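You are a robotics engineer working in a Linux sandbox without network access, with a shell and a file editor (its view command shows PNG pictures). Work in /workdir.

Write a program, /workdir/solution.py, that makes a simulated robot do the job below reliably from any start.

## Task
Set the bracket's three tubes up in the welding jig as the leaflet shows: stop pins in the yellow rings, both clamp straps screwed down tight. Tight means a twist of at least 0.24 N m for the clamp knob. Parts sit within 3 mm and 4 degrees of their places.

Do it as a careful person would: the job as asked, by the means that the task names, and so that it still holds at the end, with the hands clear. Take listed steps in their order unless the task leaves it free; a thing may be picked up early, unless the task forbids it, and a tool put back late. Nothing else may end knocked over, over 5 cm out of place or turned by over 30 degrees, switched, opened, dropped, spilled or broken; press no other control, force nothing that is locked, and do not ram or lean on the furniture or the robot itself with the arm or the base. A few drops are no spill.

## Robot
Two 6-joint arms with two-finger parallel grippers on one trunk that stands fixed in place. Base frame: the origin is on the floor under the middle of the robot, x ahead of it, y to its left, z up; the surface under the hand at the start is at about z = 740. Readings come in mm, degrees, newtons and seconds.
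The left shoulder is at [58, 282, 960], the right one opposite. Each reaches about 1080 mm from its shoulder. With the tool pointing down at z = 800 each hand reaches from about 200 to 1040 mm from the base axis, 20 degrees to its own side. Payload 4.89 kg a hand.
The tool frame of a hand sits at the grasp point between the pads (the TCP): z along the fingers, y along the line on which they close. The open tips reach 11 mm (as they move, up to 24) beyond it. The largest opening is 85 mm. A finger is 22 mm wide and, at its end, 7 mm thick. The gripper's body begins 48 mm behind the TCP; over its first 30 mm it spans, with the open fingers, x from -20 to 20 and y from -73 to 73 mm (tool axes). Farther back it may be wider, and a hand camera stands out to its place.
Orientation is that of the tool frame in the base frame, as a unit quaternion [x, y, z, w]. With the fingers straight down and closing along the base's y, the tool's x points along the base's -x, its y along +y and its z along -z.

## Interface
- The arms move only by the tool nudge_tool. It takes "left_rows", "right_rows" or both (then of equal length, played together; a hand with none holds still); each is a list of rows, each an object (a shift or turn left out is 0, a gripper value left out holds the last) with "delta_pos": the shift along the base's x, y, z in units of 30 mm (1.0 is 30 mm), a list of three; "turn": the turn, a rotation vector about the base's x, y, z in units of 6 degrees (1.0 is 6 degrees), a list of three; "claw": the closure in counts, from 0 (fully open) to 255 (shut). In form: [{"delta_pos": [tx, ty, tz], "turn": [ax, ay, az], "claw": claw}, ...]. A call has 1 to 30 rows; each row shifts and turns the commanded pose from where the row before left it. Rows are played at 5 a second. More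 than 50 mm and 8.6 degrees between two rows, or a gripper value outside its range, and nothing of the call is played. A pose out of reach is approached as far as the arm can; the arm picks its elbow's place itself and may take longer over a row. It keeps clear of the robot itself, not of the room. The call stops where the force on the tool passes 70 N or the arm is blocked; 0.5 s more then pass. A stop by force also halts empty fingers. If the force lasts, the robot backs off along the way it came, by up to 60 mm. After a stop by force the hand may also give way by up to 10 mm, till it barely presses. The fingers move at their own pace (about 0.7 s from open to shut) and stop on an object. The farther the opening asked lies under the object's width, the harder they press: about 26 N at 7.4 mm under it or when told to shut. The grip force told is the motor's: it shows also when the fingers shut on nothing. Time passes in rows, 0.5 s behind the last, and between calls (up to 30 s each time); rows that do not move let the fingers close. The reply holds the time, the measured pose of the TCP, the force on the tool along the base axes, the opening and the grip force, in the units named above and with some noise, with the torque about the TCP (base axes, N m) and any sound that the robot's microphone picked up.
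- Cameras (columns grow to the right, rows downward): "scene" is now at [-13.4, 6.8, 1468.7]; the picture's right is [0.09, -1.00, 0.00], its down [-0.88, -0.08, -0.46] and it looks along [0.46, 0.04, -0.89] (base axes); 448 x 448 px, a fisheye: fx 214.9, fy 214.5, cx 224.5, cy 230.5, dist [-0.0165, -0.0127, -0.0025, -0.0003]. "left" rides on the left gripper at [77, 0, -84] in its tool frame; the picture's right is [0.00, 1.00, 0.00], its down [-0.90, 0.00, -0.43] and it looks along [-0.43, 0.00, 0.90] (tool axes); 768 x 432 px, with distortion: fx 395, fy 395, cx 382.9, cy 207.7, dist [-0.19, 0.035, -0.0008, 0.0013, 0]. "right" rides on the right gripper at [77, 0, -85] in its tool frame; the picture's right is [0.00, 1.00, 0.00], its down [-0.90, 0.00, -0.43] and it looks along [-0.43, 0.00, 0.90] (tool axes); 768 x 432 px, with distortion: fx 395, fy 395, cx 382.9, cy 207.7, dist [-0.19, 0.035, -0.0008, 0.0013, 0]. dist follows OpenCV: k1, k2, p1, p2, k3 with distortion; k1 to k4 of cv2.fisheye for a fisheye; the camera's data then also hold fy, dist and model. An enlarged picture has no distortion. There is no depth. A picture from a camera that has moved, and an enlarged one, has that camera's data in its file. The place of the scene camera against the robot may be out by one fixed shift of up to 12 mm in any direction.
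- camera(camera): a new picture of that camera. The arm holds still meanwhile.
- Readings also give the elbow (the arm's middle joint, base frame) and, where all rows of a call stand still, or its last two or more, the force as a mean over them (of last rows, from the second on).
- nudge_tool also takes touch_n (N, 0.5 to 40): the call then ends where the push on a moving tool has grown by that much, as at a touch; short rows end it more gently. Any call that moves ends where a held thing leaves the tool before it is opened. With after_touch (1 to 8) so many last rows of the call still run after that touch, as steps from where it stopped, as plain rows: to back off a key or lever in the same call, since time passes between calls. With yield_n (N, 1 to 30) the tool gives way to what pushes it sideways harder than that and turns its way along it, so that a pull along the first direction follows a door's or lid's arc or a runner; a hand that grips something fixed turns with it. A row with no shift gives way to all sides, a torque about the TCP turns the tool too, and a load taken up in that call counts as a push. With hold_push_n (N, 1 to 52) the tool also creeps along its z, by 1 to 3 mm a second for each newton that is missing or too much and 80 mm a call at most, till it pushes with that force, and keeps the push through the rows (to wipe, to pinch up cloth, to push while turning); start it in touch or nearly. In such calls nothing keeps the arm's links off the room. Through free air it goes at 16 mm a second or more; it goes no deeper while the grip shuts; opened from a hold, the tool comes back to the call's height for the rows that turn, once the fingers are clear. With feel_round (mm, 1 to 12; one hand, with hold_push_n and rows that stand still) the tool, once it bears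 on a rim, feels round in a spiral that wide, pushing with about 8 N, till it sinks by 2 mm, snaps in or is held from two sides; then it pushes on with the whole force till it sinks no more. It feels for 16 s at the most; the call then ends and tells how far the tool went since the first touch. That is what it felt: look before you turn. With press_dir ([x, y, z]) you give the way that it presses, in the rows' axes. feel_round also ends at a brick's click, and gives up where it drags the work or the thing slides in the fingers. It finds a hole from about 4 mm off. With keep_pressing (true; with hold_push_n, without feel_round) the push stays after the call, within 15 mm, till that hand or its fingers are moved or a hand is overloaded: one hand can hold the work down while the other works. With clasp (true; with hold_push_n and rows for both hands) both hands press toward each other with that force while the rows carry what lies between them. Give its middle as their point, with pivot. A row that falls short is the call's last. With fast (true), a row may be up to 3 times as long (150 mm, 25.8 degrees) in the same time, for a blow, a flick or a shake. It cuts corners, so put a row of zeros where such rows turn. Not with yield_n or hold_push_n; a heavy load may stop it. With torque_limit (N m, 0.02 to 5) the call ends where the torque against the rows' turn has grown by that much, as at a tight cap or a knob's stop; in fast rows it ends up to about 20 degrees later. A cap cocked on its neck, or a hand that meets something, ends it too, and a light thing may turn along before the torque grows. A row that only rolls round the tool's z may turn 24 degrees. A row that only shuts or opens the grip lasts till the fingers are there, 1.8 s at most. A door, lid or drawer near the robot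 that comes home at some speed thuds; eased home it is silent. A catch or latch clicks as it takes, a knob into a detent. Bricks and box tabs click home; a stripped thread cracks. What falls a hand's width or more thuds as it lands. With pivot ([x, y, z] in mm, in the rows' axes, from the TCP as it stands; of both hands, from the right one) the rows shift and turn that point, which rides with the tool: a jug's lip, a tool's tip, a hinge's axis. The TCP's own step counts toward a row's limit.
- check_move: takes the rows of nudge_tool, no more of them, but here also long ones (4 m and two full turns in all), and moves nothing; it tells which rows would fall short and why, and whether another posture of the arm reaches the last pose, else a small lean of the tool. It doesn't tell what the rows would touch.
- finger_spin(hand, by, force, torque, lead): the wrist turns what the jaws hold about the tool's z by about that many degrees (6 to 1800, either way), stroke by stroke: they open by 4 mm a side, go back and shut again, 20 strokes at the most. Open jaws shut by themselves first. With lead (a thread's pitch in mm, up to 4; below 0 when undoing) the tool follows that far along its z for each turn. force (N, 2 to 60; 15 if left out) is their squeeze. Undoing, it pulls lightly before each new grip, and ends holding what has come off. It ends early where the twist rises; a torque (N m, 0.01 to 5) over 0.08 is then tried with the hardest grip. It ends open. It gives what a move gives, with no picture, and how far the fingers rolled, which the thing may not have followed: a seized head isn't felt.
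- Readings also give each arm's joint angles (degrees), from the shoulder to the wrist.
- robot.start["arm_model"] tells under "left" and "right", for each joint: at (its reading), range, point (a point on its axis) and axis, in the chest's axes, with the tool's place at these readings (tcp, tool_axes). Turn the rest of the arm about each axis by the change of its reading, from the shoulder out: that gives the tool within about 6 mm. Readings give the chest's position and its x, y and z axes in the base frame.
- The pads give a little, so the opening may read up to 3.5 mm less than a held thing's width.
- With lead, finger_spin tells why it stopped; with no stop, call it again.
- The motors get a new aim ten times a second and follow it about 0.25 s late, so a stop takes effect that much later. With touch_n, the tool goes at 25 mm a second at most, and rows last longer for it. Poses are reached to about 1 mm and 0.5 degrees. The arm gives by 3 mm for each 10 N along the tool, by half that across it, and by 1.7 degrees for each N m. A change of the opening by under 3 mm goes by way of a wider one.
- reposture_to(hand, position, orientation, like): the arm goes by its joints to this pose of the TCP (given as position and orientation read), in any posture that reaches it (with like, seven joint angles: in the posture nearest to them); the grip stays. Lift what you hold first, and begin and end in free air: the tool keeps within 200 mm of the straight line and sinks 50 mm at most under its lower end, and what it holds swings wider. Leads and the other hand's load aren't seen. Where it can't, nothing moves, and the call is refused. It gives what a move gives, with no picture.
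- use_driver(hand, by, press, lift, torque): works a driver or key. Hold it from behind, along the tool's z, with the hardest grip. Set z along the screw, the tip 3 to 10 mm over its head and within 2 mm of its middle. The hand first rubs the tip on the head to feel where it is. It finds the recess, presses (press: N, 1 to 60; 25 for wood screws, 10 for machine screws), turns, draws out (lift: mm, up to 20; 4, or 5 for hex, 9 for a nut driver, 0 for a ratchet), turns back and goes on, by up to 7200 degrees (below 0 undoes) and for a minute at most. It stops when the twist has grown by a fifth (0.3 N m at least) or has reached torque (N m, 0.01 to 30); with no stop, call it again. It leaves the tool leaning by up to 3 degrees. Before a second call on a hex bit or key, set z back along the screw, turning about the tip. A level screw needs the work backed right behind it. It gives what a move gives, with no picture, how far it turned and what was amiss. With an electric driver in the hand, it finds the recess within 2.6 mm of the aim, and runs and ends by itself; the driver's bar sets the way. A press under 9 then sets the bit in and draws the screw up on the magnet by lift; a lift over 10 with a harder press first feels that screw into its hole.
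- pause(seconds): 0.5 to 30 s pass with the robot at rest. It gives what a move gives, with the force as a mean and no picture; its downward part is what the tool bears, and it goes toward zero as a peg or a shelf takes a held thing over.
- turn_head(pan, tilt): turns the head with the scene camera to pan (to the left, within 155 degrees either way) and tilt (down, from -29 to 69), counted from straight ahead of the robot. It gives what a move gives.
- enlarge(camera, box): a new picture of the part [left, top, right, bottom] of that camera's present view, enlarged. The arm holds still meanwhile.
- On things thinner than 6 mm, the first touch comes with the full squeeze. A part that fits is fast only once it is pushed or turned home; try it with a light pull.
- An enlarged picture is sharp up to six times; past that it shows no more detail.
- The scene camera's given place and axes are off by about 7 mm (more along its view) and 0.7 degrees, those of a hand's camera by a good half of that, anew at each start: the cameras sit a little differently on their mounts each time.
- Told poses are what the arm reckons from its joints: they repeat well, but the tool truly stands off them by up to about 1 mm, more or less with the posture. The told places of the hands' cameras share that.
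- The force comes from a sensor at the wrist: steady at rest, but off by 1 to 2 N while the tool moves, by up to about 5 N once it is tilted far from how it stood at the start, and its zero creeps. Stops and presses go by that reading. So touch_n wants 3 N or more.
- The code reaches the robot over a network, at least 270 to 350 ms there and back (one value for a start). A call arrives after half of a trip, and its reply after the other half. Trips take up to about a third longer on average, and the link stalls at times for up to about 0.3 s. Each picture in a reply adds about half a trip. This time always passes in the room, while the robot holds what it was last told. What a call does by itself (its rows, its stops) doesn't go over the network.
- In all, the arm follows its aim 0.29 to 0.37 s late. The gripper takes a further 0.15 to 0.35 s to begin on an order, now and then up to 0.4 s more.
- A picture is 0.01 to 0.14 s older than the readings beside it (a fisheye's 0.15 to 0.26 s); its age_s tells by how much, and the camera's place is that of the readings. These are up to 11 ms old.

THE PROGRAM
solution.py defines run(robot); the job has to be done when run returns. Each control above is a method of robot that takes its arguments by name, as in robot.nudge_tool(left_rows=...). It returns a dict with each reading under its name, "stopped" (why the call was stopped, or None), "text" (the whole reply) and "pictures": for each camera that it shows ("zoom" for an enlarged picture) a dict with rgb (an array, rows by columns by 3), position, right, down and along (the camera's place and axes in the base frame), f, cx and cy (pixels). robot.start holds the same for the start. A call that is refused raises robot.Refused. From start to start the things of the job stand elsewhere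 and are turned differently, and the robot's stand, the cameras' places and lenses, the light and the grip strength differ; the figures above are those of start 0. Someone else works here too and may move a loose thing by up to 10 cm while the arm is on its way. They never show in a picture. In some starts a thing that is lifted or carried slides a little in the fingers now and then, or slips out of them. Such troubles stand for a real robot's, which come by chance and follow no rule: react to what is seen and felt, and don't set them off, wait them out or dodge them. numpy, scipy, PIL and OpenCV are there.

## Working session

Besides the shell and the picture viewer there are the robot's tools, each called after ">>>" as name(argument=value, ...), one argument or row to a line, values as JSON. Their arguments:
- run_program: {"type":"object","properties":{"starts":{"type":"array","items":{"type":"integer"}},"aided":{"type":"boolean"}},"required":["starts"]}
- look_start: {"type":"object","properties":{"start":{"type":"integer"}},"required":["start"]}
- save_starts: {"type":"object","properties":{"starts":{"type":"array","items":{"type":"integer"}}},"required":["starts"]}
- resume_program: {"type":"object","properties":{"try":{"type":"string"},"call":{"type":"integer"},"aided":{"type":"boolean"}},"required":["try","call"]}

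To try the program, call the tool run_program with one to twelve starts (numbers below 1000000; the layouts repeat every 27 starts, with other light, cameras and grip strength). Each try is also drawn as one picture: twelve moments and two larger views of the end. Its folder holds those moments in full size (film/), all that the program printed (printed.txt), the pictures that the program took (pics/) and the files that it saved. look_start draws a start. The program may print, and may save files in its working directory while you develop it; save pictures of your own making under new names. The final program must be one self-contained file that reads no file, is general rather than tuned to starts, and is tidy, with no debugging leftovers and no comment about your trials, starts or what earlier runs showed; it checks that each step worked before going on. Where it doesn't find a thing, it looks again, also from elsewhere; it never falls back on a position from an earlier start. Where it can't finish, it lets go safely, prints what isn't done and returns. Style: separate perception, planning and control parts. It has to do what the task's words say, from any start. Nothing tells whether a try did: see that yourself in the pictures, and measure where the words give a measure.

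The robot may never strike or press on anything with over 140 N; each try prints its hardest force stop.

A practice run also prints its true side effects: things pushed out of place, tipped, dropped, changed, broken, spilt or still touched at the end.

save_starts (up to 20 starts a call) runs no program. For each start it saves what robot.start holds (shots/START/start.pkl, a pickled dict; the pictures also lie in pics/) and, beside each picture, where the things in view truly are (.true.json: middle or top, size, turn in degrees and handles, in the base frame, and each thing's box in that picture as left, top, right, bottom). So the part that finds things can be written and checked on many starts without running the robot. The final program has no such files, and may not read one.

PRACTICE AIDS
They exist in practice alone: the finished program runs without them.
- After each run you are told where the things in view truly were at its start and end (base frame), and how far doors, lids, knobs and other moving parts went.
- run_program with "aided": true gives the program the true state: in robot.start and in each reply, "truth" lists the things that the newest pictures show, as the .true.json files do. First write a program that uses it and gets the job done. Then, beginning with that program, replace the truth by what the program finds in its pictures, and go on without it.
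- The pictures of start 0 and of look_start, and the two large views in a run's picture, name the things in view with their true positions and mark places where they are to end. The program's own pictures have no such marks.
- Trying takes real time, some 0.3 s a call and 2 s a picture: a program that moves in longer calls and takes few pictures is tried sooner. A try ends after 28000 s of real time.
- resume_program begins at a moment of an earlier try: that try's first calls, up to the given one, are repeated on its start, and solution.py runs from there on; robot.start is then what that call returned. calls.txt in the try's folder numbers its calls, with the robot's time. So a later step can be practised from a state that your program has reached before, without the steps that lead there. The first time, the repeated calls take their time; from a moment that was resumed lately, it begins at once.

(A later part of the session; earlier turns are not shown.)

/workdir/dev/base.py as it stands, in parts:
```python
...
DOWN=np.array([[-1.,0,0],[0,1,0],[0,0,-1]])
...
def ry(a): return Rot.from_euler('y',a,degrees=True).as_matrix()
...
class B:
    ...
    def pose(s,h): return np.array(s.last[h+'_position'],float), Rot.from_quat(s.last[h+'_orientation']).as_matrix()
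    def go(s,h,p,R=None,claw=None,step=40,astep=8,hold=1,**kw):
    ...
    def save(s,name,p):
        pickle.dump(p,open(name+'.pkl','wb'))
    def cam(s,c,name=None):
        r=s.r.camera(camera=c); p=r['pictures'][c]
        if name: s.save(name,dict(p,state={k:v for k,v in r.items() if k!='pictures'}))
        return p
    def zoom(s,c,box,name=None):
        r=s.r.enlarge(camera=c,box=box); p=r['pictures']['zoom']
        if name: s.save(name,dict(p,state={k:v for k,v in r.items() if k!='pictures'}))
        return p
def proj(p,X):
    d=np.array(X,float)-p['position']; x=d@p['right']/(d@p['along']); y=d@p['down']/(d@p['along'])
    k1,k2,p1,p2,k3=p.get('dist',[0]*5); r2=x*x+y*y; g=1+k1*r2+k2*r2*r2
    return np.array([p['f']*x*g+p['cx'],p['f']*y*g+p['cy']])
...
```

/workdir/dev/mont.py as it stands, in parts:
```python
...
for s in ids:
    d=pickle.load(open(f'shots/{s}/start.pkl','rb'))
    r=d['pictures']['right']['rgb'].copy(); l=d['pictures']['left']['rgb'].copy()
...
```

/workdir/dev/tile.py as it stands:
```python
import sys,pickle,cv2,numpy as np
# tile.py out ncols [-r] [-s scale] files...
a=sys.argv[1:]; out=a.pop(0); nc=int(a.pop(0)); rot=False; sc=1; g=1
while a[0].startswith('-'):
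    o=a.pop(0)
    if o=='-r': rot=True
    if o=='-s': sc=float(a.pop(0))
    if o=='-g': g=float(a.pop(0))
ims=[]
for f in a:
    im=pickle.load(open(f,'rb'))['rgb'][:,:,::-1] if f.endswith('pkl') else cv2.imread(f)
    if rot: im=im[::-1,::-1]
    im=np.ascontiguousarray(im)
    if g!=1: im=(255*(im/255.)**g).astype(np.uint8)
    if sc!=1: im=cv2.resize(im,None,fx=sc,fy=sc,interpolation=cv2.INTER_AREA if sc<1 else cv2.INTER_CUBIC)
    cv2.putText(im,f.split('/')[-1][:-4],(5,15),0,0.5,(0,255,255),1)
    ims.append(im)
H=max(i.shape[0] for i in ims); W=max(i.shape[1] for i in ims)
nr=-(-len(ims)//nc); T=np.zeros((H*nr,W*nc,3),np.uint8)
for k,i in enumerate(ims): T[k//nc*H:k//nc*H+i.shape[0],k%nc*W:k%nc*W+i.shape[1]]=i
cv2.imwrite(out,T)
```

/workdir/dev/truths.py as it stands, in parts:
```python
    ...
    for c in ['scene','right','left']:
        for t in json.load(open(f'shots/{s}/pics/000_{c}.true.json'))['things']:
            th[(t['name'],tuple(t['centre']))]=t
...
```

View /workdir/dev/t1.png

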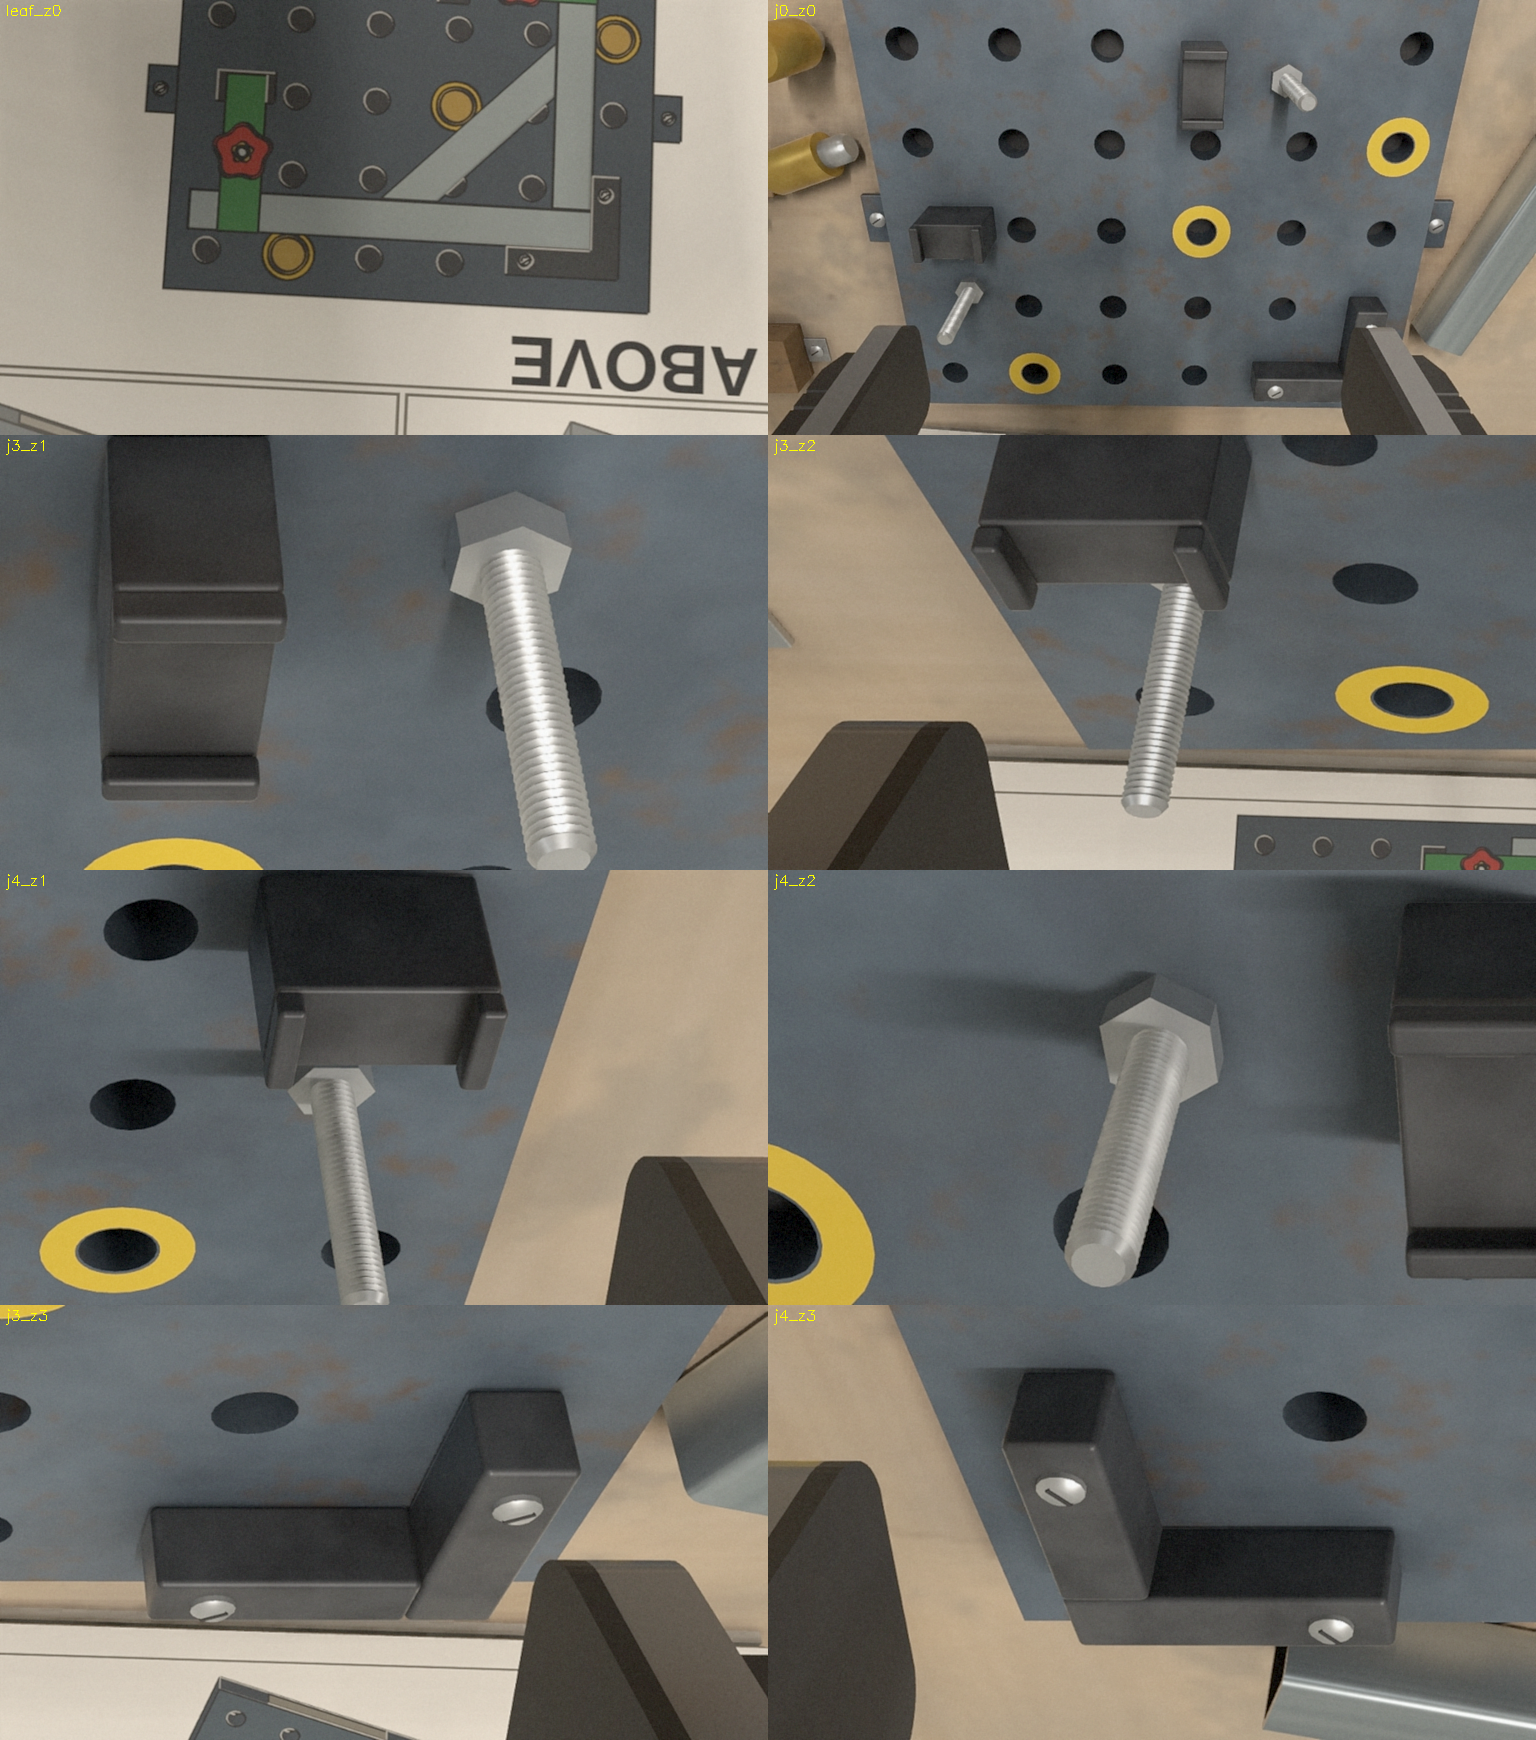

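View /workdir/dev/t2.png

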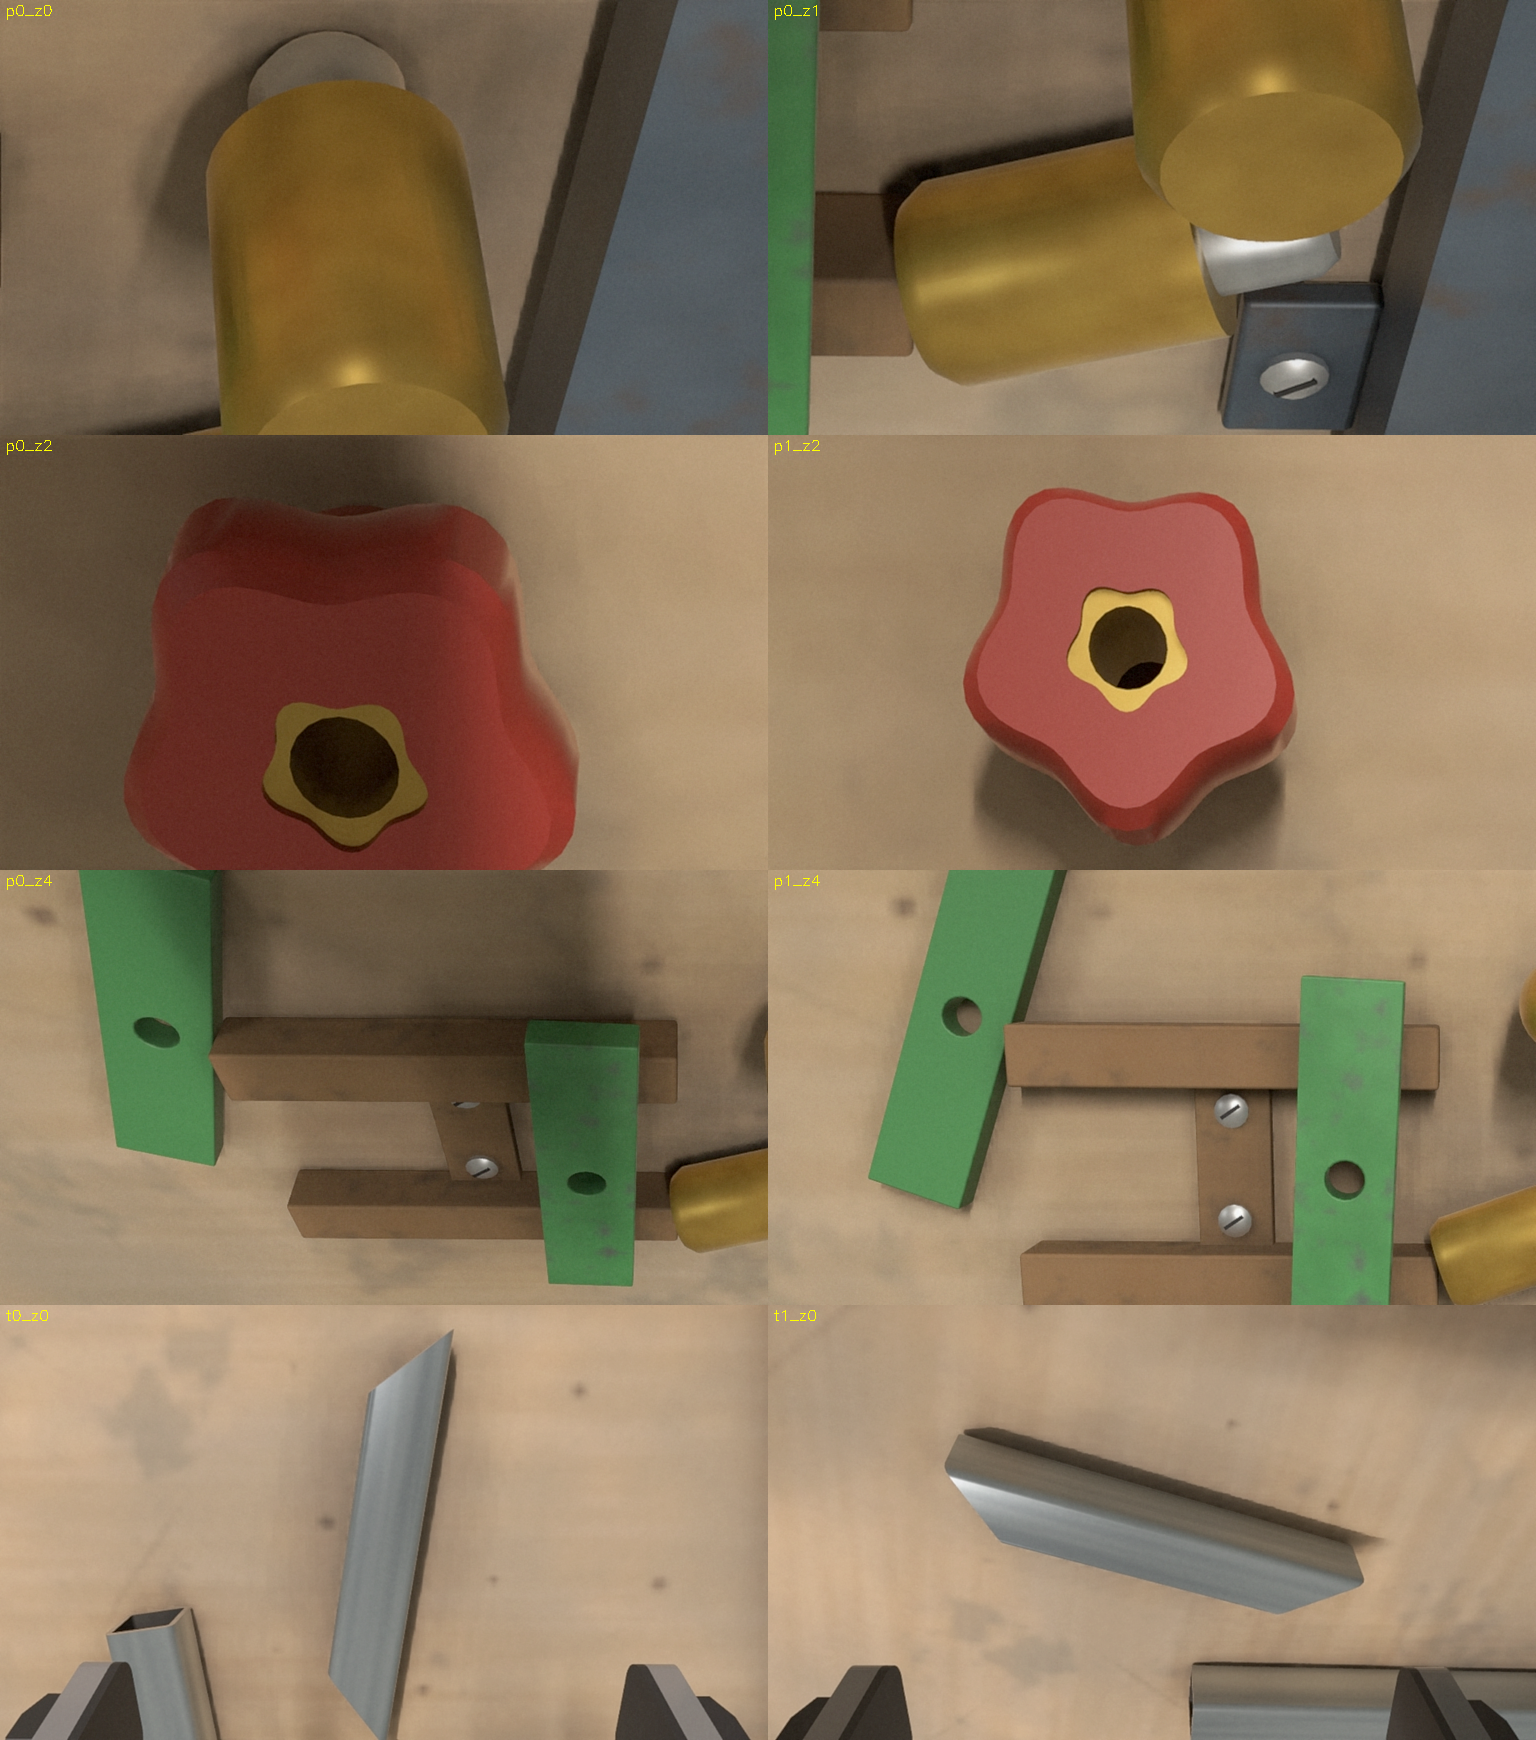

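```bash
cd /workdir; cat > dev/geo.py <<'E'
import numpy as np, cv2, pickle
from scipy.spatial.transform import Rotation as Rot
from scipy.optimize import least_squares
from scipy.ndimage import map_coordinates
def rz(a): return Rot.from_euler('z',a,degrees=True).as_matrix()
class View:
    def __init__(s,pic,m=np.zeros(6)):
        s.pic=pic; s.rgb=pic['rgb']
        U,_,V=np.linalg.svd(np.column_stack([pic['right'],pic['down'],pic['along']])); s.R0=U@V
        s.p0=np.array(pic['position'],float); s.f=pic['f']; s.c=np.array([pic['cx'],pic['cy']]); s.k=np.array(pic.get('dist',[0]*5),float)
        s.set(m)
    def set(s,m):
        s.p=s.p0+s.R0@m[:3]; s.R=s.R0@Rot.from_rotvec(np.radians(m[3:6])).as_matrix()
    def project(s,X):
        d=(np.asarray(X,float)-s.p)@s.R; x=d[...,0]/d[...,2]; y=d[...,1]/d[...,2]; k1,k2,p1,p2,k3=s.k
        r2=x*x+y*y; g=1+r2*(k1+r2*(k2+r2*k3))
        return np.stack([x*g+2*p1*x*y+p2*(r2+2*x*x),y*g+p1*(r2+2*y*y)+2*p2*x*y],-1)*s.f+s.c
    def rays(s,uv):
        K=np.array([[s.f,0,s.c[0]],[0,s.f,s.c[1]],[0,0,1]])
        n=cv2.undistortPointsIter(np.asarray(uv,float).reshape(-1,1,2),K,s.k,None,None,(3,30,1e-9)).reshape(-1,2)
        d=np.column_stack([n,np.ones(len(n))])@s.R.T
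        return d/np.linalg.norm(d,axis=1)[:,None]
    def plane(s,uv,z):
        d=s.rays(uv); return s.p+d*((z-s.p[2])/d[:,2])[:,None]
    def ortho(s,z,x0,x1,y0,y1,res):
        X,Y=np.meshgrid(np.arange(x0,x1,res),np.arange(y0,y1,res),indexing='ij')
        uv=s.project(np.stack([X,Y,np.full_like(X,z,dtype=float)],-1)).astype(np.float32)
        return cv2.remap(s.rgb,uv[...,0],uv[...,1],cv2.INTER_LINEAR)
RINGS=[(100,-75),(-50,125),(0,25)]
MISSING=[(-100,25),(-100,75),(0,-125),(50,-125),(50,125),(100,125),(100,75)]
HOLES=[(x,y) for x in range(-100,101,50) for y in range(-125,126,50) if (x,y) not in MISSING]
def hole(v,C,r,rng,sign=1):
    g=cv2.GaussianBlur(v.rgb.astype(np.float32).mean(2),(0,0),0.7)
    C=np.array(C,float)
    for it in range(3):
        a=np.linspace(0,2*np.pi,48,endpoint=False); t=np.arange(max(1,r-rng),r+rng,0.1)
        P=C+np.stack([np.cos(a)[:,None]*t,np.sin(a)[:,None]*t,0*a[:,None]*t],-1)
        uv=v.project(P)
        if uv.min()<0 or uv[...,0].max()>767 or uv[...,1].max()>431: return None
        pr=np.log(map_coordinates(g,[uv[...,1],uv[...,0]],order=1)+30)
        d=sign*(pr[:,6:]-pr[:,:-6]); k=d.argmax(1); rr=t[k+3]
        A=np.column_stack([np.cos(a),np.sin(a),np.ones(48)]); w=np.ones(48)
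        for _ in range(8):
            s=np.linalg.lstsq(A*w[:,None],rr*w,rcond=None)[0]; e=rr-A@s; w=1/np.sqrt(1+(e/0.3)**2)
        C[:2]+=s[:2]; rng=2.0
    if (abs(e)<0.5).mean()<0.8 or abs(s[2]-r)>1: return None
    return C,s[2]
E
cat > dev/ba.py <<'E'
import sys; sys.path.insert(0,'dev')
from geo import *
names=['j0','j1','j2','j3','j4','j0_z0','j1_z0','j2_z0','j3_z0','j4_z0']
V=[View(pickle.load(open(f'runs/006_start0/{n}.pkl','rb'))) for n in names]
print(V[5].plane([[433,231],[267,372],[630,147]],756))
x=np.array([0,0,0,0,0,0,*V[5].plane([[433,231]],756)[0]-[0,25,0],0,1.])
for it in range(4):
    obs=[]
    for i,v in enumerate(V):
        v.set(x[:6])
        for h in HOLES:
            X=x[6:9]+rz(x[9])@np.array([*h,0])*x[10]
            o=hole(v,X,15 if h in RINGS else 8,6 if it==0 else 3,-1 if h in RINGS else 1)
            if o: obs.append((i,h,v.project(o[0]),o[1]))
    def res(x):
        for v in V: v.set(x[:6])
        return np.concatenate([V[i].project(x[6:9]+rz(x[9])@np.array([*h,0])*x[10])-uv for i,h,uv,_ in obs])
    s=least_squares(res,x,loss='soft_l1',f_scale=0.5); x=s.x
    print(len(obs),np.round(x,3),np.std(s.fun))
r=s.fun.reshape(-1,2)
for i,n in enumerate(names):
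    k=[j for j,o in enumerate(obs) if o[0]==i]
    if k: print(n,len(k),r[k].mean(0).round(2),r[k].std(0).round(2),np.median([obs[j][3] for j in k if obs[j][1] not in RINGS]),[round(obs[j][3],2) for j in k if obs[j][1] in RINGS])
np.save('dev/x0.npy',x)
E
python dev/ba.py
```

```text
[[ 866.87569402  -28.68271868  756.        ]
 [ 966.67659068 -129.1757728   756.        ]
 [ 817.35878481   71.93984078  756.        ]]
162 [ 3.49400e+00  1.89500e+00 -1.19000e+01  5.18000e-01 -4.80000e-02
 -2.97000e-01  8.64895e+02 -5.05800e+01  7.58059e+02  1.10000e-02
  1.02900e+00] 0.28535153258954454
159 [ 3.69800e+00  1.71600e+00 -1.15550e+01  4.98000e-01 -8.30000e-02
 -2.36000e-01  8.64887e+02 -5.05900e+01  7.57923e+02 -5.60000e-02
  1.02900e+00] 0.2813696926169075
160 [ 3.61400e+00  1.79000e+00 -1.16600e+01  5.07000e-01 -6.80000e-02
 -2.59000e-01  8.64889e+02 -5.05860e+01  7.57974e+02 -2.90000e-02
  1.02900e+00] 0.282423249228679
161 [ 3.54000e+00  1.86400e+00 -1.17030e+01  5.16000e-01 -5.60000e-02
 -2.91000e-01  8.64888e+02 -5.05820e+01  7.58023e+02  5.00000e-03
  1.02900e+00] 0.28287995165906177
j0 20 [0.16 0.14] [0.13 0.12] 7.750443546130043 []
j1 19 [0.28 0.04] [0.11 0.13] 7.684551703074169 []
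j2 17 [0.23 0.33] [0.21 0.15] 7.522361830835248 []
j3 9 [ 0.23 -0.02] [0.19 0.15] 7.712014352216829 []
j4 13 [0.   0.33] [0.13 0.18] 7.4529965846281065 []
j0_z0 20 [-0.22 -0.16] [0.15 0.1 ] 8.031114456208298 []
j1_z0 16 [ 0.  -0.3] [0.07 0.14] 7.995051515991229 []
j2_z0 17 [-0.06  0.18] [0.23 0.27] 7.943305954332537 []
j3_z0 16 [ 0.05 -0.42] [0.25 0.17] 8.010033879492758 []
j4_z0 14 [-0.41  0.24] [0.19 0.27] 7.848222205874434 []
```

```bash
cd /workdir; cat > dev/ba.py <<'E'
import sys; sys.path.insert(0,'dev')
from geo import *
np.set_printoptions(suppress=True,linewidth=200)
names=['j0','j1','j2','j3','j4','j0_z0','j1_z0','j2_z0','j3_z0','j4_z0','p0','p1','leaf']
V=[View(pickle.load(open(f'runs/006_start0/{n}.pkl','rb'))) for n in names]
def setall(x):
    for v in V:
        v.set(x[:6]); v.f=v.pic['f']*(1+x[11]); v.c=np.array([v.pic['cx'],v.pic['cy']])+(x[12:14] if 'dist' in v.pic else 0)
        if 'dist' in v.pic: v.k[0]=v.pic['dist'][0]+x[14]
x=np.array([3.5,1.8,-11.7,.5,0,-.3,864.9,-50.6,758,0,1.029,0,0,0,0.])
for free in [list(range(11)),list(range(12)),list(range(15)),list(range(10))+[11,12,13,14],list(range(10))]:
  if 10 not in free: x[10]=1
  if 11 not in free: x[11:]=0
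  for it in range(2):
    if free==list(range(11)):
      obs=[]; setall(x)
      for i,v in enumerate(V):
        for h in HOLES:
            X=x[6:9]+rz(x[9])@np.array([*h,0])*x[10]
            o=hole(v,X,16 if h in RINGS else 8,3,-1 if h in RINGS else 1)
            if o: obs.append((i,h,v.project(o[0]),o[1]))
    def res(y):
        x[free]=y; setall(x)
        return np.concatenate([V[i].project(x[6:9]+rz(x[9])@np.array([*h,0])*x[10])-uv for i,h,uv,_ in obs])
    s=least_squares(res,x[free],loss='soft_l1',f_scale=0.5,x_scale='jac'); x[free]=s.x
  print(len(obs),np.round(x,3),np.std(s.fun))
  if len(free)==15:
    r=s.fun.reshape(-1,2)
    for i,n in enumerate(names):
        k=[j for j,o in enumerate(obs) if o[0]==i]
        if k: print(n,len(k),r[k].mean(0).round(2),r[k].std(0).round(2),np.median([obs[j][3] for j in k if obs[j][1] not in RINGS]).round(2),[round(obs[j][3],2) for j in k if obs[j][1] in RINGS])
    np.save('dev/x0.npy',x)
E
python dev/ba.py
```

```text
185 [  3.32    1.783 -11.89    0.504  -0.018  -0.343 864.867 -50.557 758.067   0.067   1.029   0.      0.      0.      0.   ] 0.29350507602371423
185 [  3.274   1.988 -10.879   0.536  -0.01   -0.344 864.877 -50.554 758.143   0.069   1.03   -0.004   0.      0.      0.   ] 0.29115413912685645
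185 [  3.047   1.818 -10.325   0.527   0.014  -0.352 864.849 -50.559 758.071   0.079   1.028  -0.004  -0.285  -0.244  -0.   ] 0.2507579561478641
j0 23 [-0.02 -0.04] [0.14 0.14] 7.74 [np.float64(16.8), np.float64(16.82), np.float64(16.86)]
j1 22 [ 0.07 -0.12] [0.13 0.14] 7.68 [np.float64(17.0), np.float64(16.87), np.float64(16.85)]
j2 20 [0.03 0.15] [0.19 0.16] 7.53 [np.float64(16.59), np.float64(16.82), np.float64(17.0)]
j3 10 [ 0.   -0.17] [0.19 0.15] 7.72 [np.float64(16.92)]
j4 14 [-0.13  0.18] [0.12 0.24] 7.45 [np.float64(16.81)]
j0_z0 23 [-0.07 -0.05] [0.17 0.13] 8.03 [np.float64(16.61), np.float64(16.65), np.float64(16.66)]
j1_z0 19 [ 0.13 -0.15] [0.09 0.14] 8.0 [np.float64(16.69), np.float64(16.71), np.float64(16.64)]
j2_z0 19 [0.04 0.3 ] [0.22 0.28] 7.95 [np.float64(16.57), np.float64(16.69)]
j3_z0 18 [ 0.15 -0.32] [0.24 0.21] 8.02 [np.float64(16.74), np.float64(16.79), np.float64(17.0)]
j4_z0 17 [-0.26  0.38] [0.15 0.35] 7.84 [np.float64(16.77), np.float64(16.72), np.float64(16.63)]
185 [  2.851   1.58   -0.941   0.527   0.032  -0.36  864.495 -50.694 757.726   0.094   1.     -0.003  -0.285  -0.257  -0.   ] 0.27923225045587896
185 [  3.101   1.589  -1.971   0.511   0.002  -0.351 864.498 -50.693 757.733   0.086   1.      0.      0.      0.      0.   ] 0.3180822793030866
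```

```bash
cd /workdir; cat > dev/tri.py <<'E'
import sys; sys.path.insert(0,'dev')
from geo import *
np.set_printoptions(suppress=True,linewidth=200,precision=1)
m=np.array([3.101,1.589,-1.971,0.511,0.002,-0.351]); J=np.array([864.5,-50.69,757.73]); Y=0.086
def L(n): return View(pickle.load(open(f'runs/006_start0/{n}.pkl','rb')),m)
def tri(*a):
    A=np.zeros((3,3)); b=np.zeros(3); rs=[]
    for n,uv in a:
        v=L(n); d=v.rays([uv])[0]; P=np.eye(3)-np.outer(d,d); A+=P; b+=P@v.p; rs.append((P,v.p))
    X=np.linalg.solve(A,b); return rz(-Y)@(X-J), np.array([np.linalg.norm(P@(X-p)) for P,p in rs])
print('stud2 top',tri(('j3_z1',(560,426)),('j0_z0',(539,103)),('j4_z1',(365,438))))
print('stud1 top',tri(('j3_z2',(377,374)),('j0_z0',(176,339)),('j4_z2',(331,395))))
print('fence screw1',tri(('j3_z3',(213,304)),('j4_z3',(292,184))))
print('fence screw2',tri(('j3_z3',(518,204)),('j4_z3',(563,324))))
print('fence inner corner',tri(('j3_z3',(421,279)),('j4_z3',(382,292))))
print('fence end a',tri(('j3_z3',(155,280)),('j4_z3',(331,142))))
print('fence end b',tri(('j3_z3',(486,167)),('j4_z3',(627,292))))
E
python dev/tri.py
```

```text
stud2 top (array([-85.1,  62.2,  51. ]), array([0.3, 0.2, 0.5]))
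stud1 top (array([  37. , -106.6,   51.3]), array([0.3, 0.1, 0.4]))
fence screw1 (array([95.9, 72.1, 19.6]), array([0.5, 0.5]))
fence screw2 (array([ 51.6, 121.3,  19.4]), array([0.4, 0.4]))
fence inner corner (array([ 86.8, 111.9,  18.2]), array([0.6, 0.6]))
fence end a (array([86.2, 59.4, 19. ]), array([0.3, 0.3]))
fence end b (array([ 38. , 111.9,  18.3]), array([1., 1.]))
```

```bash
cd /workdir; cat >> dev/tri.py <<'E'
def pl(n,uv,z): return (L(n).plane(uv,J[2]+z)-J)@rz(Y)
print('heel1 top',pl('j3_z2',[(212,87),(454,87),(300,147)],25))
for z in (29,30,31): print('guides',z,pl('j3_z2',[(207,112),(235,112),(242,173),(267,173),(407,112),(436,112),(432,173),(460,173)],z).tolist().__repr__()[:0],pl('j3_z2',[(207,112),(235,112),(267,173),(407,112),(436,112),(432,173)],z).ravel())
print('heel2 top',pl('j4_z1',[(274,119),(503,119),(380,195)],25))
for z in (29,30,31): print('guides',z,pl('j4_z1',[(278,145),(305,145),(294,218),(478,145),(506,145),(459,218)],z).ravel())
print('nut',pl('j4_z2',[(333,157),(455,198),(383,127),(446,145)],6.5))
print('plate',pl('j0_z0',[(150,403),(560,407),(80,20),(706,20)],0))
def tb(n,uv,z): return L(n).plane(uv,z)
print('rest',tb('p1_z4',[(238,156),(670,157),(241,215),(670,218),(253,384)],754))
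print('strap',tb('p1_z4',[(535,106),(637,112),(577,310),(557,310),(597,310)],762))
print('knob',tb('p1_z2',[(360,212),(321,212),(399,212),(360,372),(209,240),(508,248),(197,250),(526,255),(365,73),(275,64),(440,68)],764))
print('pintop',tb('p0_z1',[(393,172),(635,160),(366,140),(653,125)],789))
E
python dev/tri.py | tail -n +8; cd runs/006_start0; python ../../dev/tile.py ../../dev/t2.png 2 -g 0.8 p1_z0.pkl p1_z1.pkl p0_z5.pkl p1.pkl
```

```text
heel1 top [[ -14.1 -124.3   25. ]
 [ -14.1  -86.3   25. ]
 [   5.4 -116.    25. ]]
guides 29  [ -13.1 -124.5   29.   -13.2 -120.1   29.     6.9 -121.    29.   -13.2  -93.2   29.   -13.2  -88.7   29.     6.9  -93.9   29. ]
guides 30  [ -14.9 -123.7   30.   -14.9 -119.4   30.     5.1 -120.3   30.   -14.9  -92.6   30.   -14.9  -88.1   30.     5.   -93.3   30. ]
guides 31  [ -16.6 -122.9   31.   -16.6 -118.6   31.     3.2 -119.5   31.   -16.7  -92.    31.   -16.7  -87.6   31.     3.2  -92.7   31. ]
heel2 top [[ -67.3   10.2   25. ]
 [-103.2    9.9   25. ]
 [ -86.8   29.6   25. ]]
guides 29 [ -67.7   11.7   29.   -71.9   11.7   29.   -72.4   30.6   29.   -98.8   11.5   29.  -103.2   11.4   29.   -99.2   30.3   29. ]
guides 30 [ -67.4   10.5   30.   -71.6   10.4   30.   -72.1   29.2   30.   -98.4   10.2   30.  -102.8   10.2   30.   -98.8   29.    30. ]
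guides 31 [ -67.2    9.2   31.   -71.3    9.2   31.   -71.8   27.9   31.   -98.     9.    31.  -102.4    8.9   31.   -98.4   27.7   31. ]
nut [[  43.7 -111.     6.5]
 [  29.  -105.1    6.5]
 [  36.7 -115.1    6.5]
 [  29.1 -112.7    6.5]]
plate [[ 125.4 -152.2    0. ]
 [ 125.   112.3    0. ]
 [-110.4 -148.6    0. ]
 [-113.1  149.9    0. ]]
rest [[ 772.4 -370.   754. ]
 [ 771.6 -260.8  754. ]
 [ 787.4 -370.3  754. ]
 [ 787.2 -260.8  754. ]
 [ 832.2 -370.3  754. ]]
strap [[ 759.1 -293.5  762. ]
 [ 760.3 -268.8  762. ]
 [ 809.7 -283.9  762. ]
 [ 809.7 -288.9  762. ]
 [ 809.6 -278.8  762. ]]
knob [[ 693.6 -284.5  764. ]
 [ 693.6 -288.8  764. ]
 [ 693.6 -280.2  764. ]
 [ 710.3 -284.7  764. ]
 [ 696.7 -301.2  764. ]
 [ 697.2 -268.2  764. ]
 [ 697.7 -302.5  764. ]
 [ 697.9 -266.2  764. ]
 [ 679.4 -283.8  764. ]
 [ 678.6 -293.5  764. ]
 [ 678.8 -275.6  764. ]]
pintop [[ 767.9 -238.5  789. ]
 [ 765.9 -217.4  789. ]
 [ 763.4 -241.2  789. ]
 [ 761.1 -216.6  789. ]]
```

View /workdir/dev/t2.png

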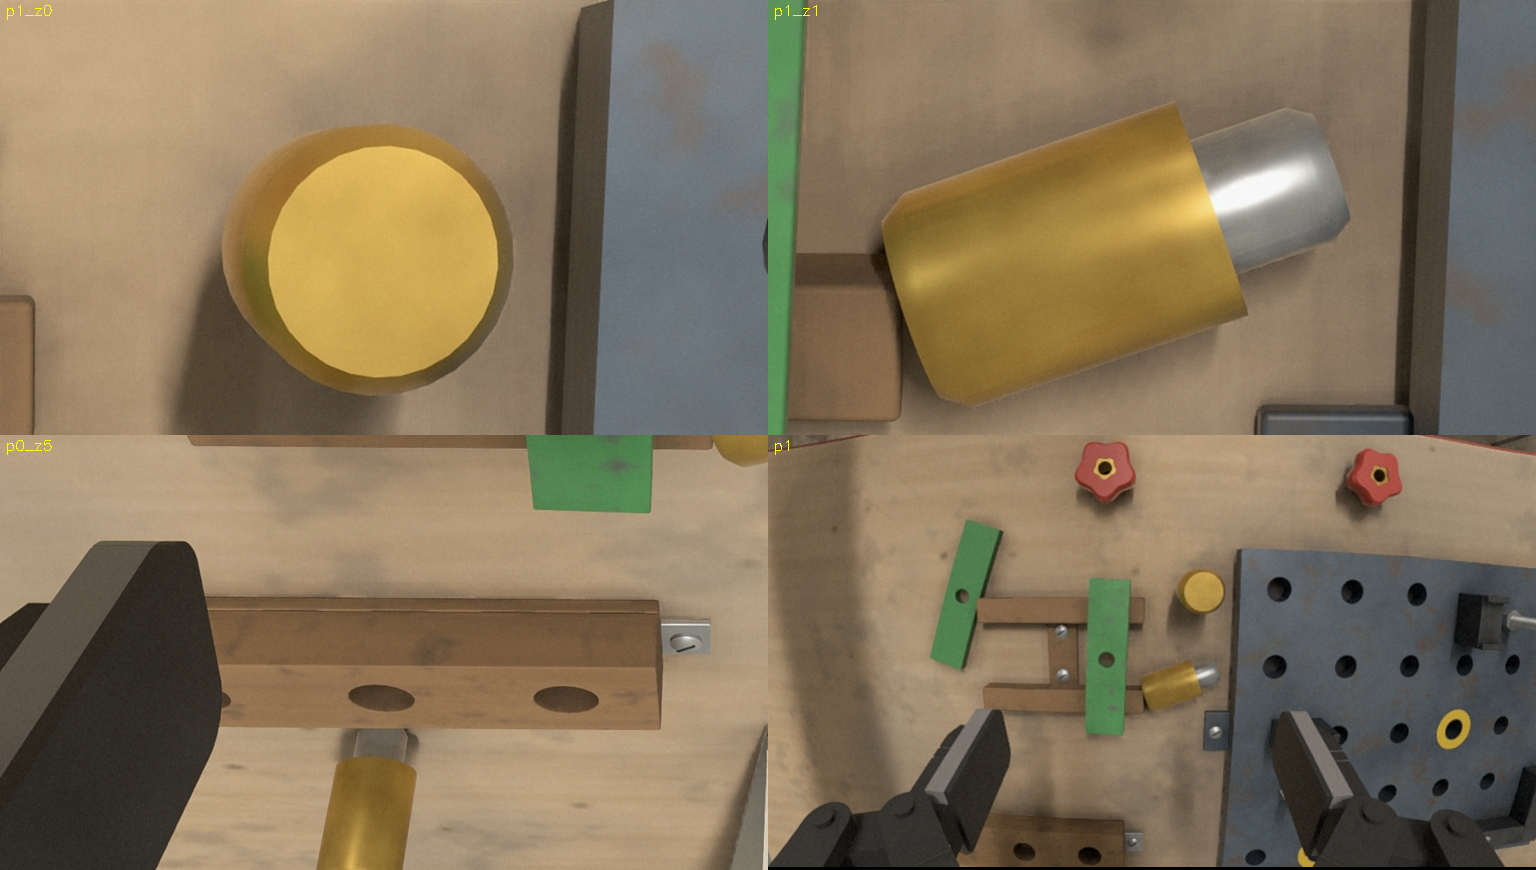

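```bash
cd /workdir; cat > dev/jigs.py <<'E'
import sys; sys.path.insert(0,'dev')
from geo import *
import json
np.set_printoptions(suppress=True,linewidth=200,precision=1)
def blobs(v):
    o=v.ortho(758,600,1100,-350,350,1.0).astype(np.float32).mean(2)
    l=np.log(o+10); d=cv2.GaussianBlur(l,(0,0),12)-cv2.GaussianBlur(l,(0,0),4)
    return np.clip(d,0,0.4)*(cv2.erode((o>0).astype(np.uint8),np.ones((30,30))))
tiles=[]; out={}
for s in range(27):
    d=pickle.load(open(f'shots/{s}/start.pkl','rb')); vs=[View(d['pictures'][c]) for c in('right','left')]
    res=[]
    for v in vs:
        B=blobs(v); best=(0,)
        for a in np.arange(-10,10.1,1):
            T=np.zeros((300,340),np.float32)
            for h in HOLES:
                p=rz(a)@[*h,0]; T[int(round(150+p[0])),int(round(170+p[1]))]=1
            for h in MISSING+[(150,y) for y in range(-125,126,50)][:0]:
                pass
            T=cv2.GaussianBlur(T,(0,0),1.5)
            M=cv2.matchTemplate(B,T,cv2.TM_CCORR); k=np.unravel_index(M.argmax(),M.shape)
            if M.max()>best[0]: best=(M.max(),600+k[0]+150,-350+k[1]+170,a)
        res.append(best)
    b=max(res); out[s]=b[1:]
    lf=[t for c in ['scene','right','left'] for t in json.load(open(f'shots/{s}/pics/000_{c}.true.json'))['things'] if 'leaf' in t['name']]
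    print(s,np.array(res).ravel(),lf[:1])
    o=vs[0].ortho(754,b[1]-300,b[1]+300,b[2]-480,b[2]+220,2.5); tiles.append(cv2.putText(o,str(s),(5,15),0,.5,(255,255,0)))
cv2.imwrite('dev/t1.png',np.vstack([np.hstack(tiles[i*5:i*5+5]) for i in range(5)])[:,:,::-1])
pickle.dump(out,open('dev/jigs.pkl','wb'))
E
python dev/jigs.py
```

```text
0 [  7.5 869.  -54.    0.    9.2 865.  -47.    0. ] []
1 [  8.2 809.  -54.   -1.    8.8 809.  -43.    0. ] []
2 [  7.5 806.   -7.    0.    6.1 799.    9.    0. ] []
3 [  7.3 810.    0.    0.    7.5 810.   -6.    0. ] []
4 [  8.2 814.  -58.    0.    8.3 809.  -49.    1. ] []
5 [  8.4 811.   54.    0.    7.7 805.   57.    0. ] []
6 [  8.5 809.   48.    0.    6.5 818.   43.   -2. ] []
7 [  6.7 811.  -46.    1.    8.3 813.  -52.    0. ] []
8 [  5.5 854.   94.    0.    8.4 863.  107.    0. ] []
9 [  8.  814.   48.    0.    7.4 809.   49.    0. ] []
10 [  7.3 820.  -42.    0.    7.  809.  -53.   -1. ] []
11 [  6.6 905.   93.    0.    6.1 915.  102.    0. ] []
12 [  5.7 805.   93.    0.    7.4 814.   96.    0. ] []
13 [  7.1 855.   49.    0.    6.4 859.   50.   -1. ] []
14 [  6.7 859.   51.    0.    7.9 862.   46.   -1. ] []
15 [  8.2 866.   43.    0.    8.4 856.   46.    0. ] []
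16 [  7.3 814.  101.    0.    7.4 804.   97.    0. ] []
17 [  7.4 805.    1.    1.    7.5 815.   -2.   -1. ] []
18 [  7.6 811.  -53.    0.    8.2 804.  -46.    0. ] []
19 [  7.2 800.   -5.    0.    6.8 806.   12.    0. ] []
20 [  7.4 807.  -10.   -1.    8.4 811.    2.    0. ] []
21 [  8.5 810.   -4.    0.    7.6 808.   -1.    0. ] []
22 [  6.8 810.   44.    0.    6.9 814.   51.    0. ] []
23 [  6.4 857.  -56.    0.    7.7 858.  -47.    0. ] []
24 [  7.9 861.  -46.    0.    7.  868.  -56.    0. ] []
25 [  7.6 856.  -19.    0.    7.8 863.    1.    1. ] []
26 [  6.7 864.   48.    1.    8.1 858.   55.    0. ] []
```

View /workdir/dev/t1.png

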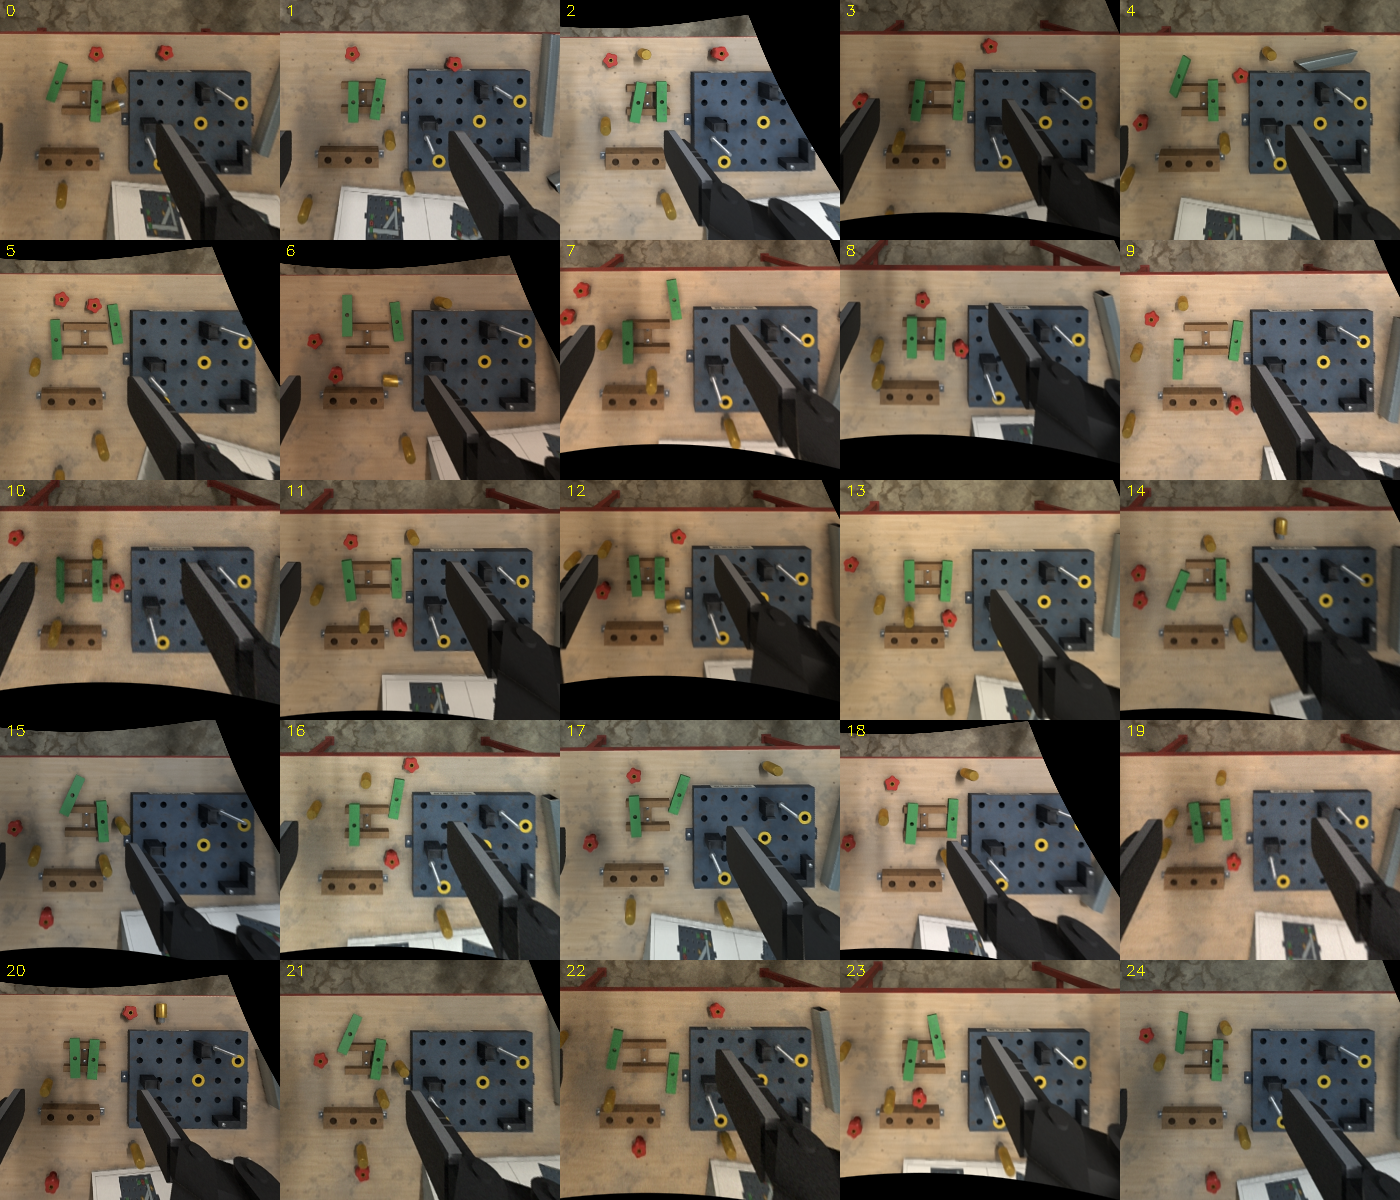

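```bash
cd /workdir; cat dev/base.py > solution.py; cat >> solution.py <<'E'
def run(robot):
    b=B(robot)
    b.go('right',[600,-150,950],rz(90)@DOWN)
    R=rz(-90)@ry(-64.5)@DOWN
    b.go('left',[600,330,1080],R)
    b.go('left',[600,200,1050],R)
    def shot(n,zs):
        p=b.cam('left'); p['other']=b.pose('right'); p['w']=b.last['right_gripper_width']; b.save(n,p); print(n,p['position'],p['along'],p['other'][0],p['w'])
        for k,(Y,w) in enumerate(zs):
            q=proj(p,Y); hh=w*435/768
            z=b.zoom('left',[int(q[0]-w),int(q[1]-hh),int(q[0]+w),int(q[1]+hh)]); z['other']=p['other']; b.save(f'{n}_z{k}',z)
    b.go('right',[600,-150,950],rz(-90)@DOWN@np.eye(3)) if 0 else None
    for cl in (0,100,150,180,255):
        b.go('right',[600,-150,950],claw=cl,hold=6); shot(f'g{cl}',[([600,-150,985],130)])
    b.go('right',[600,-150,950],DOWN,claw=150,hold=6); shot('s150',[([570,-150,1020],170)])
    for cl in range(0,256,25):
        r=b.go('right',[600,-150,950],claw=cl,hold=6); print(cl,r['right_gripper_width'],r['right_finger_force'])
E
```

```text
(no output)
```

>>> run_program(
  starts=[0],
  aided=true,
)

```text
start 0: the program ran to its end; ended at 65 s after 32 calls; force stops 0; side effects: none; picture: runs/007_start0/film.png
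truly, at the start (base frame, mm): long leg tube middle [818.0, 164.0, 752.0], turned 160.0 degrees; short leg tube middle [1004.0, 315.0, 752.0], turned 9.0 degrees; mitred brace middle [885.0, 388.0, 752.0], turned 172.0 degrees; stop pin middle [1026.0, -366.0, 764.0], turned 26.0 degrees; stop pin middle [825.0, -236.0, 752.0], turned 20.0 degrees; stop pin middle [764.0, -228.0, 764.0], turned -41.0 degrees; clamp strap middle [808.0, -284.0, 758.0], turned -3.0 degrees; clamp strap middle [768.0, -383.0, 744.0], turned -20.0 degrees; clamp knob middle [692.0, -284.0, 752.0], turned 17.0 degrees; clamp knob middle [688.0, -113.0, 752.0], turned -60.0 degrees
truly, at the end (base frame, mm): long leg tube middle [818.0, 164.0, 752.0], turned 160.0 degrees; short leg tube middle [1004.0, 315.0, 752.0], turned 9.0 degrees; mitred brace middle [885.0, 388.0, 752.0], turned 172.0 degrees; stop pin middle [1026.0, -366.0, 764.0], turned 26.0 degrees; stop pin middle [825.0, -236.0, 752.0], turned 20.0 degrees; stop pin middle [764.0, -228.0, 764.0], turned -41.0 degrees; clamp strap middle [808.0, -284.0, 758.0], turned -3.0 degrees; clamp strap middle [768.0, -383.0, 744.0], turned -20.0 degrees; clamp knob middle [692.0, -284.0, 752.0], turned 17.0 degrees; clamp knob middle [688.0, -113.0, 752.0], turned -60.0 degrees
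g0 [ 600.3  308.7 1016.8] [-9.0e-04 -1.0e+00  1.5e-03] [ 600.1 -150.2  949.8] 85.3
g100 [ 600.2  308.9 1016.8] [-7.0e-04 -1.0e+00  1.5e-03] [ 600.  -149.3  949.8] 52.0
g150 [ 600.2  309.  1016.8] [-6.0e-04 -1.0e+00  1.5e-03] [ 600.3 -150.4  949.8] 35.4
g180 [ 600.2  308.9 1016.8] [-7.0e-04 -1.0e+00  1.5e-03] [ 600.3 -150.4  949.8] 25.2
g255 [ 600.2  308.9 1016.8] [-7.0e-04 -1.0e+00  1.5e-03] [ 600.1 -149.4  950.9] 0.0
s150 [ 600.2  308.9 1016.8] [-7.0e-04 -1.0e+00  1.5e-03] [ 599.9 -149.4  949.3] 34.7
0 84.7 0.1
25 76.8 0.1
50 68.7 0.0
75 59.5 0.0
100 51.7 0.1
125 43.5 0.2
150 34.7 0.0
175 26.9 0.1
200 18.7 0.1
225 9.5 0.0
250 1.4 0.1
```

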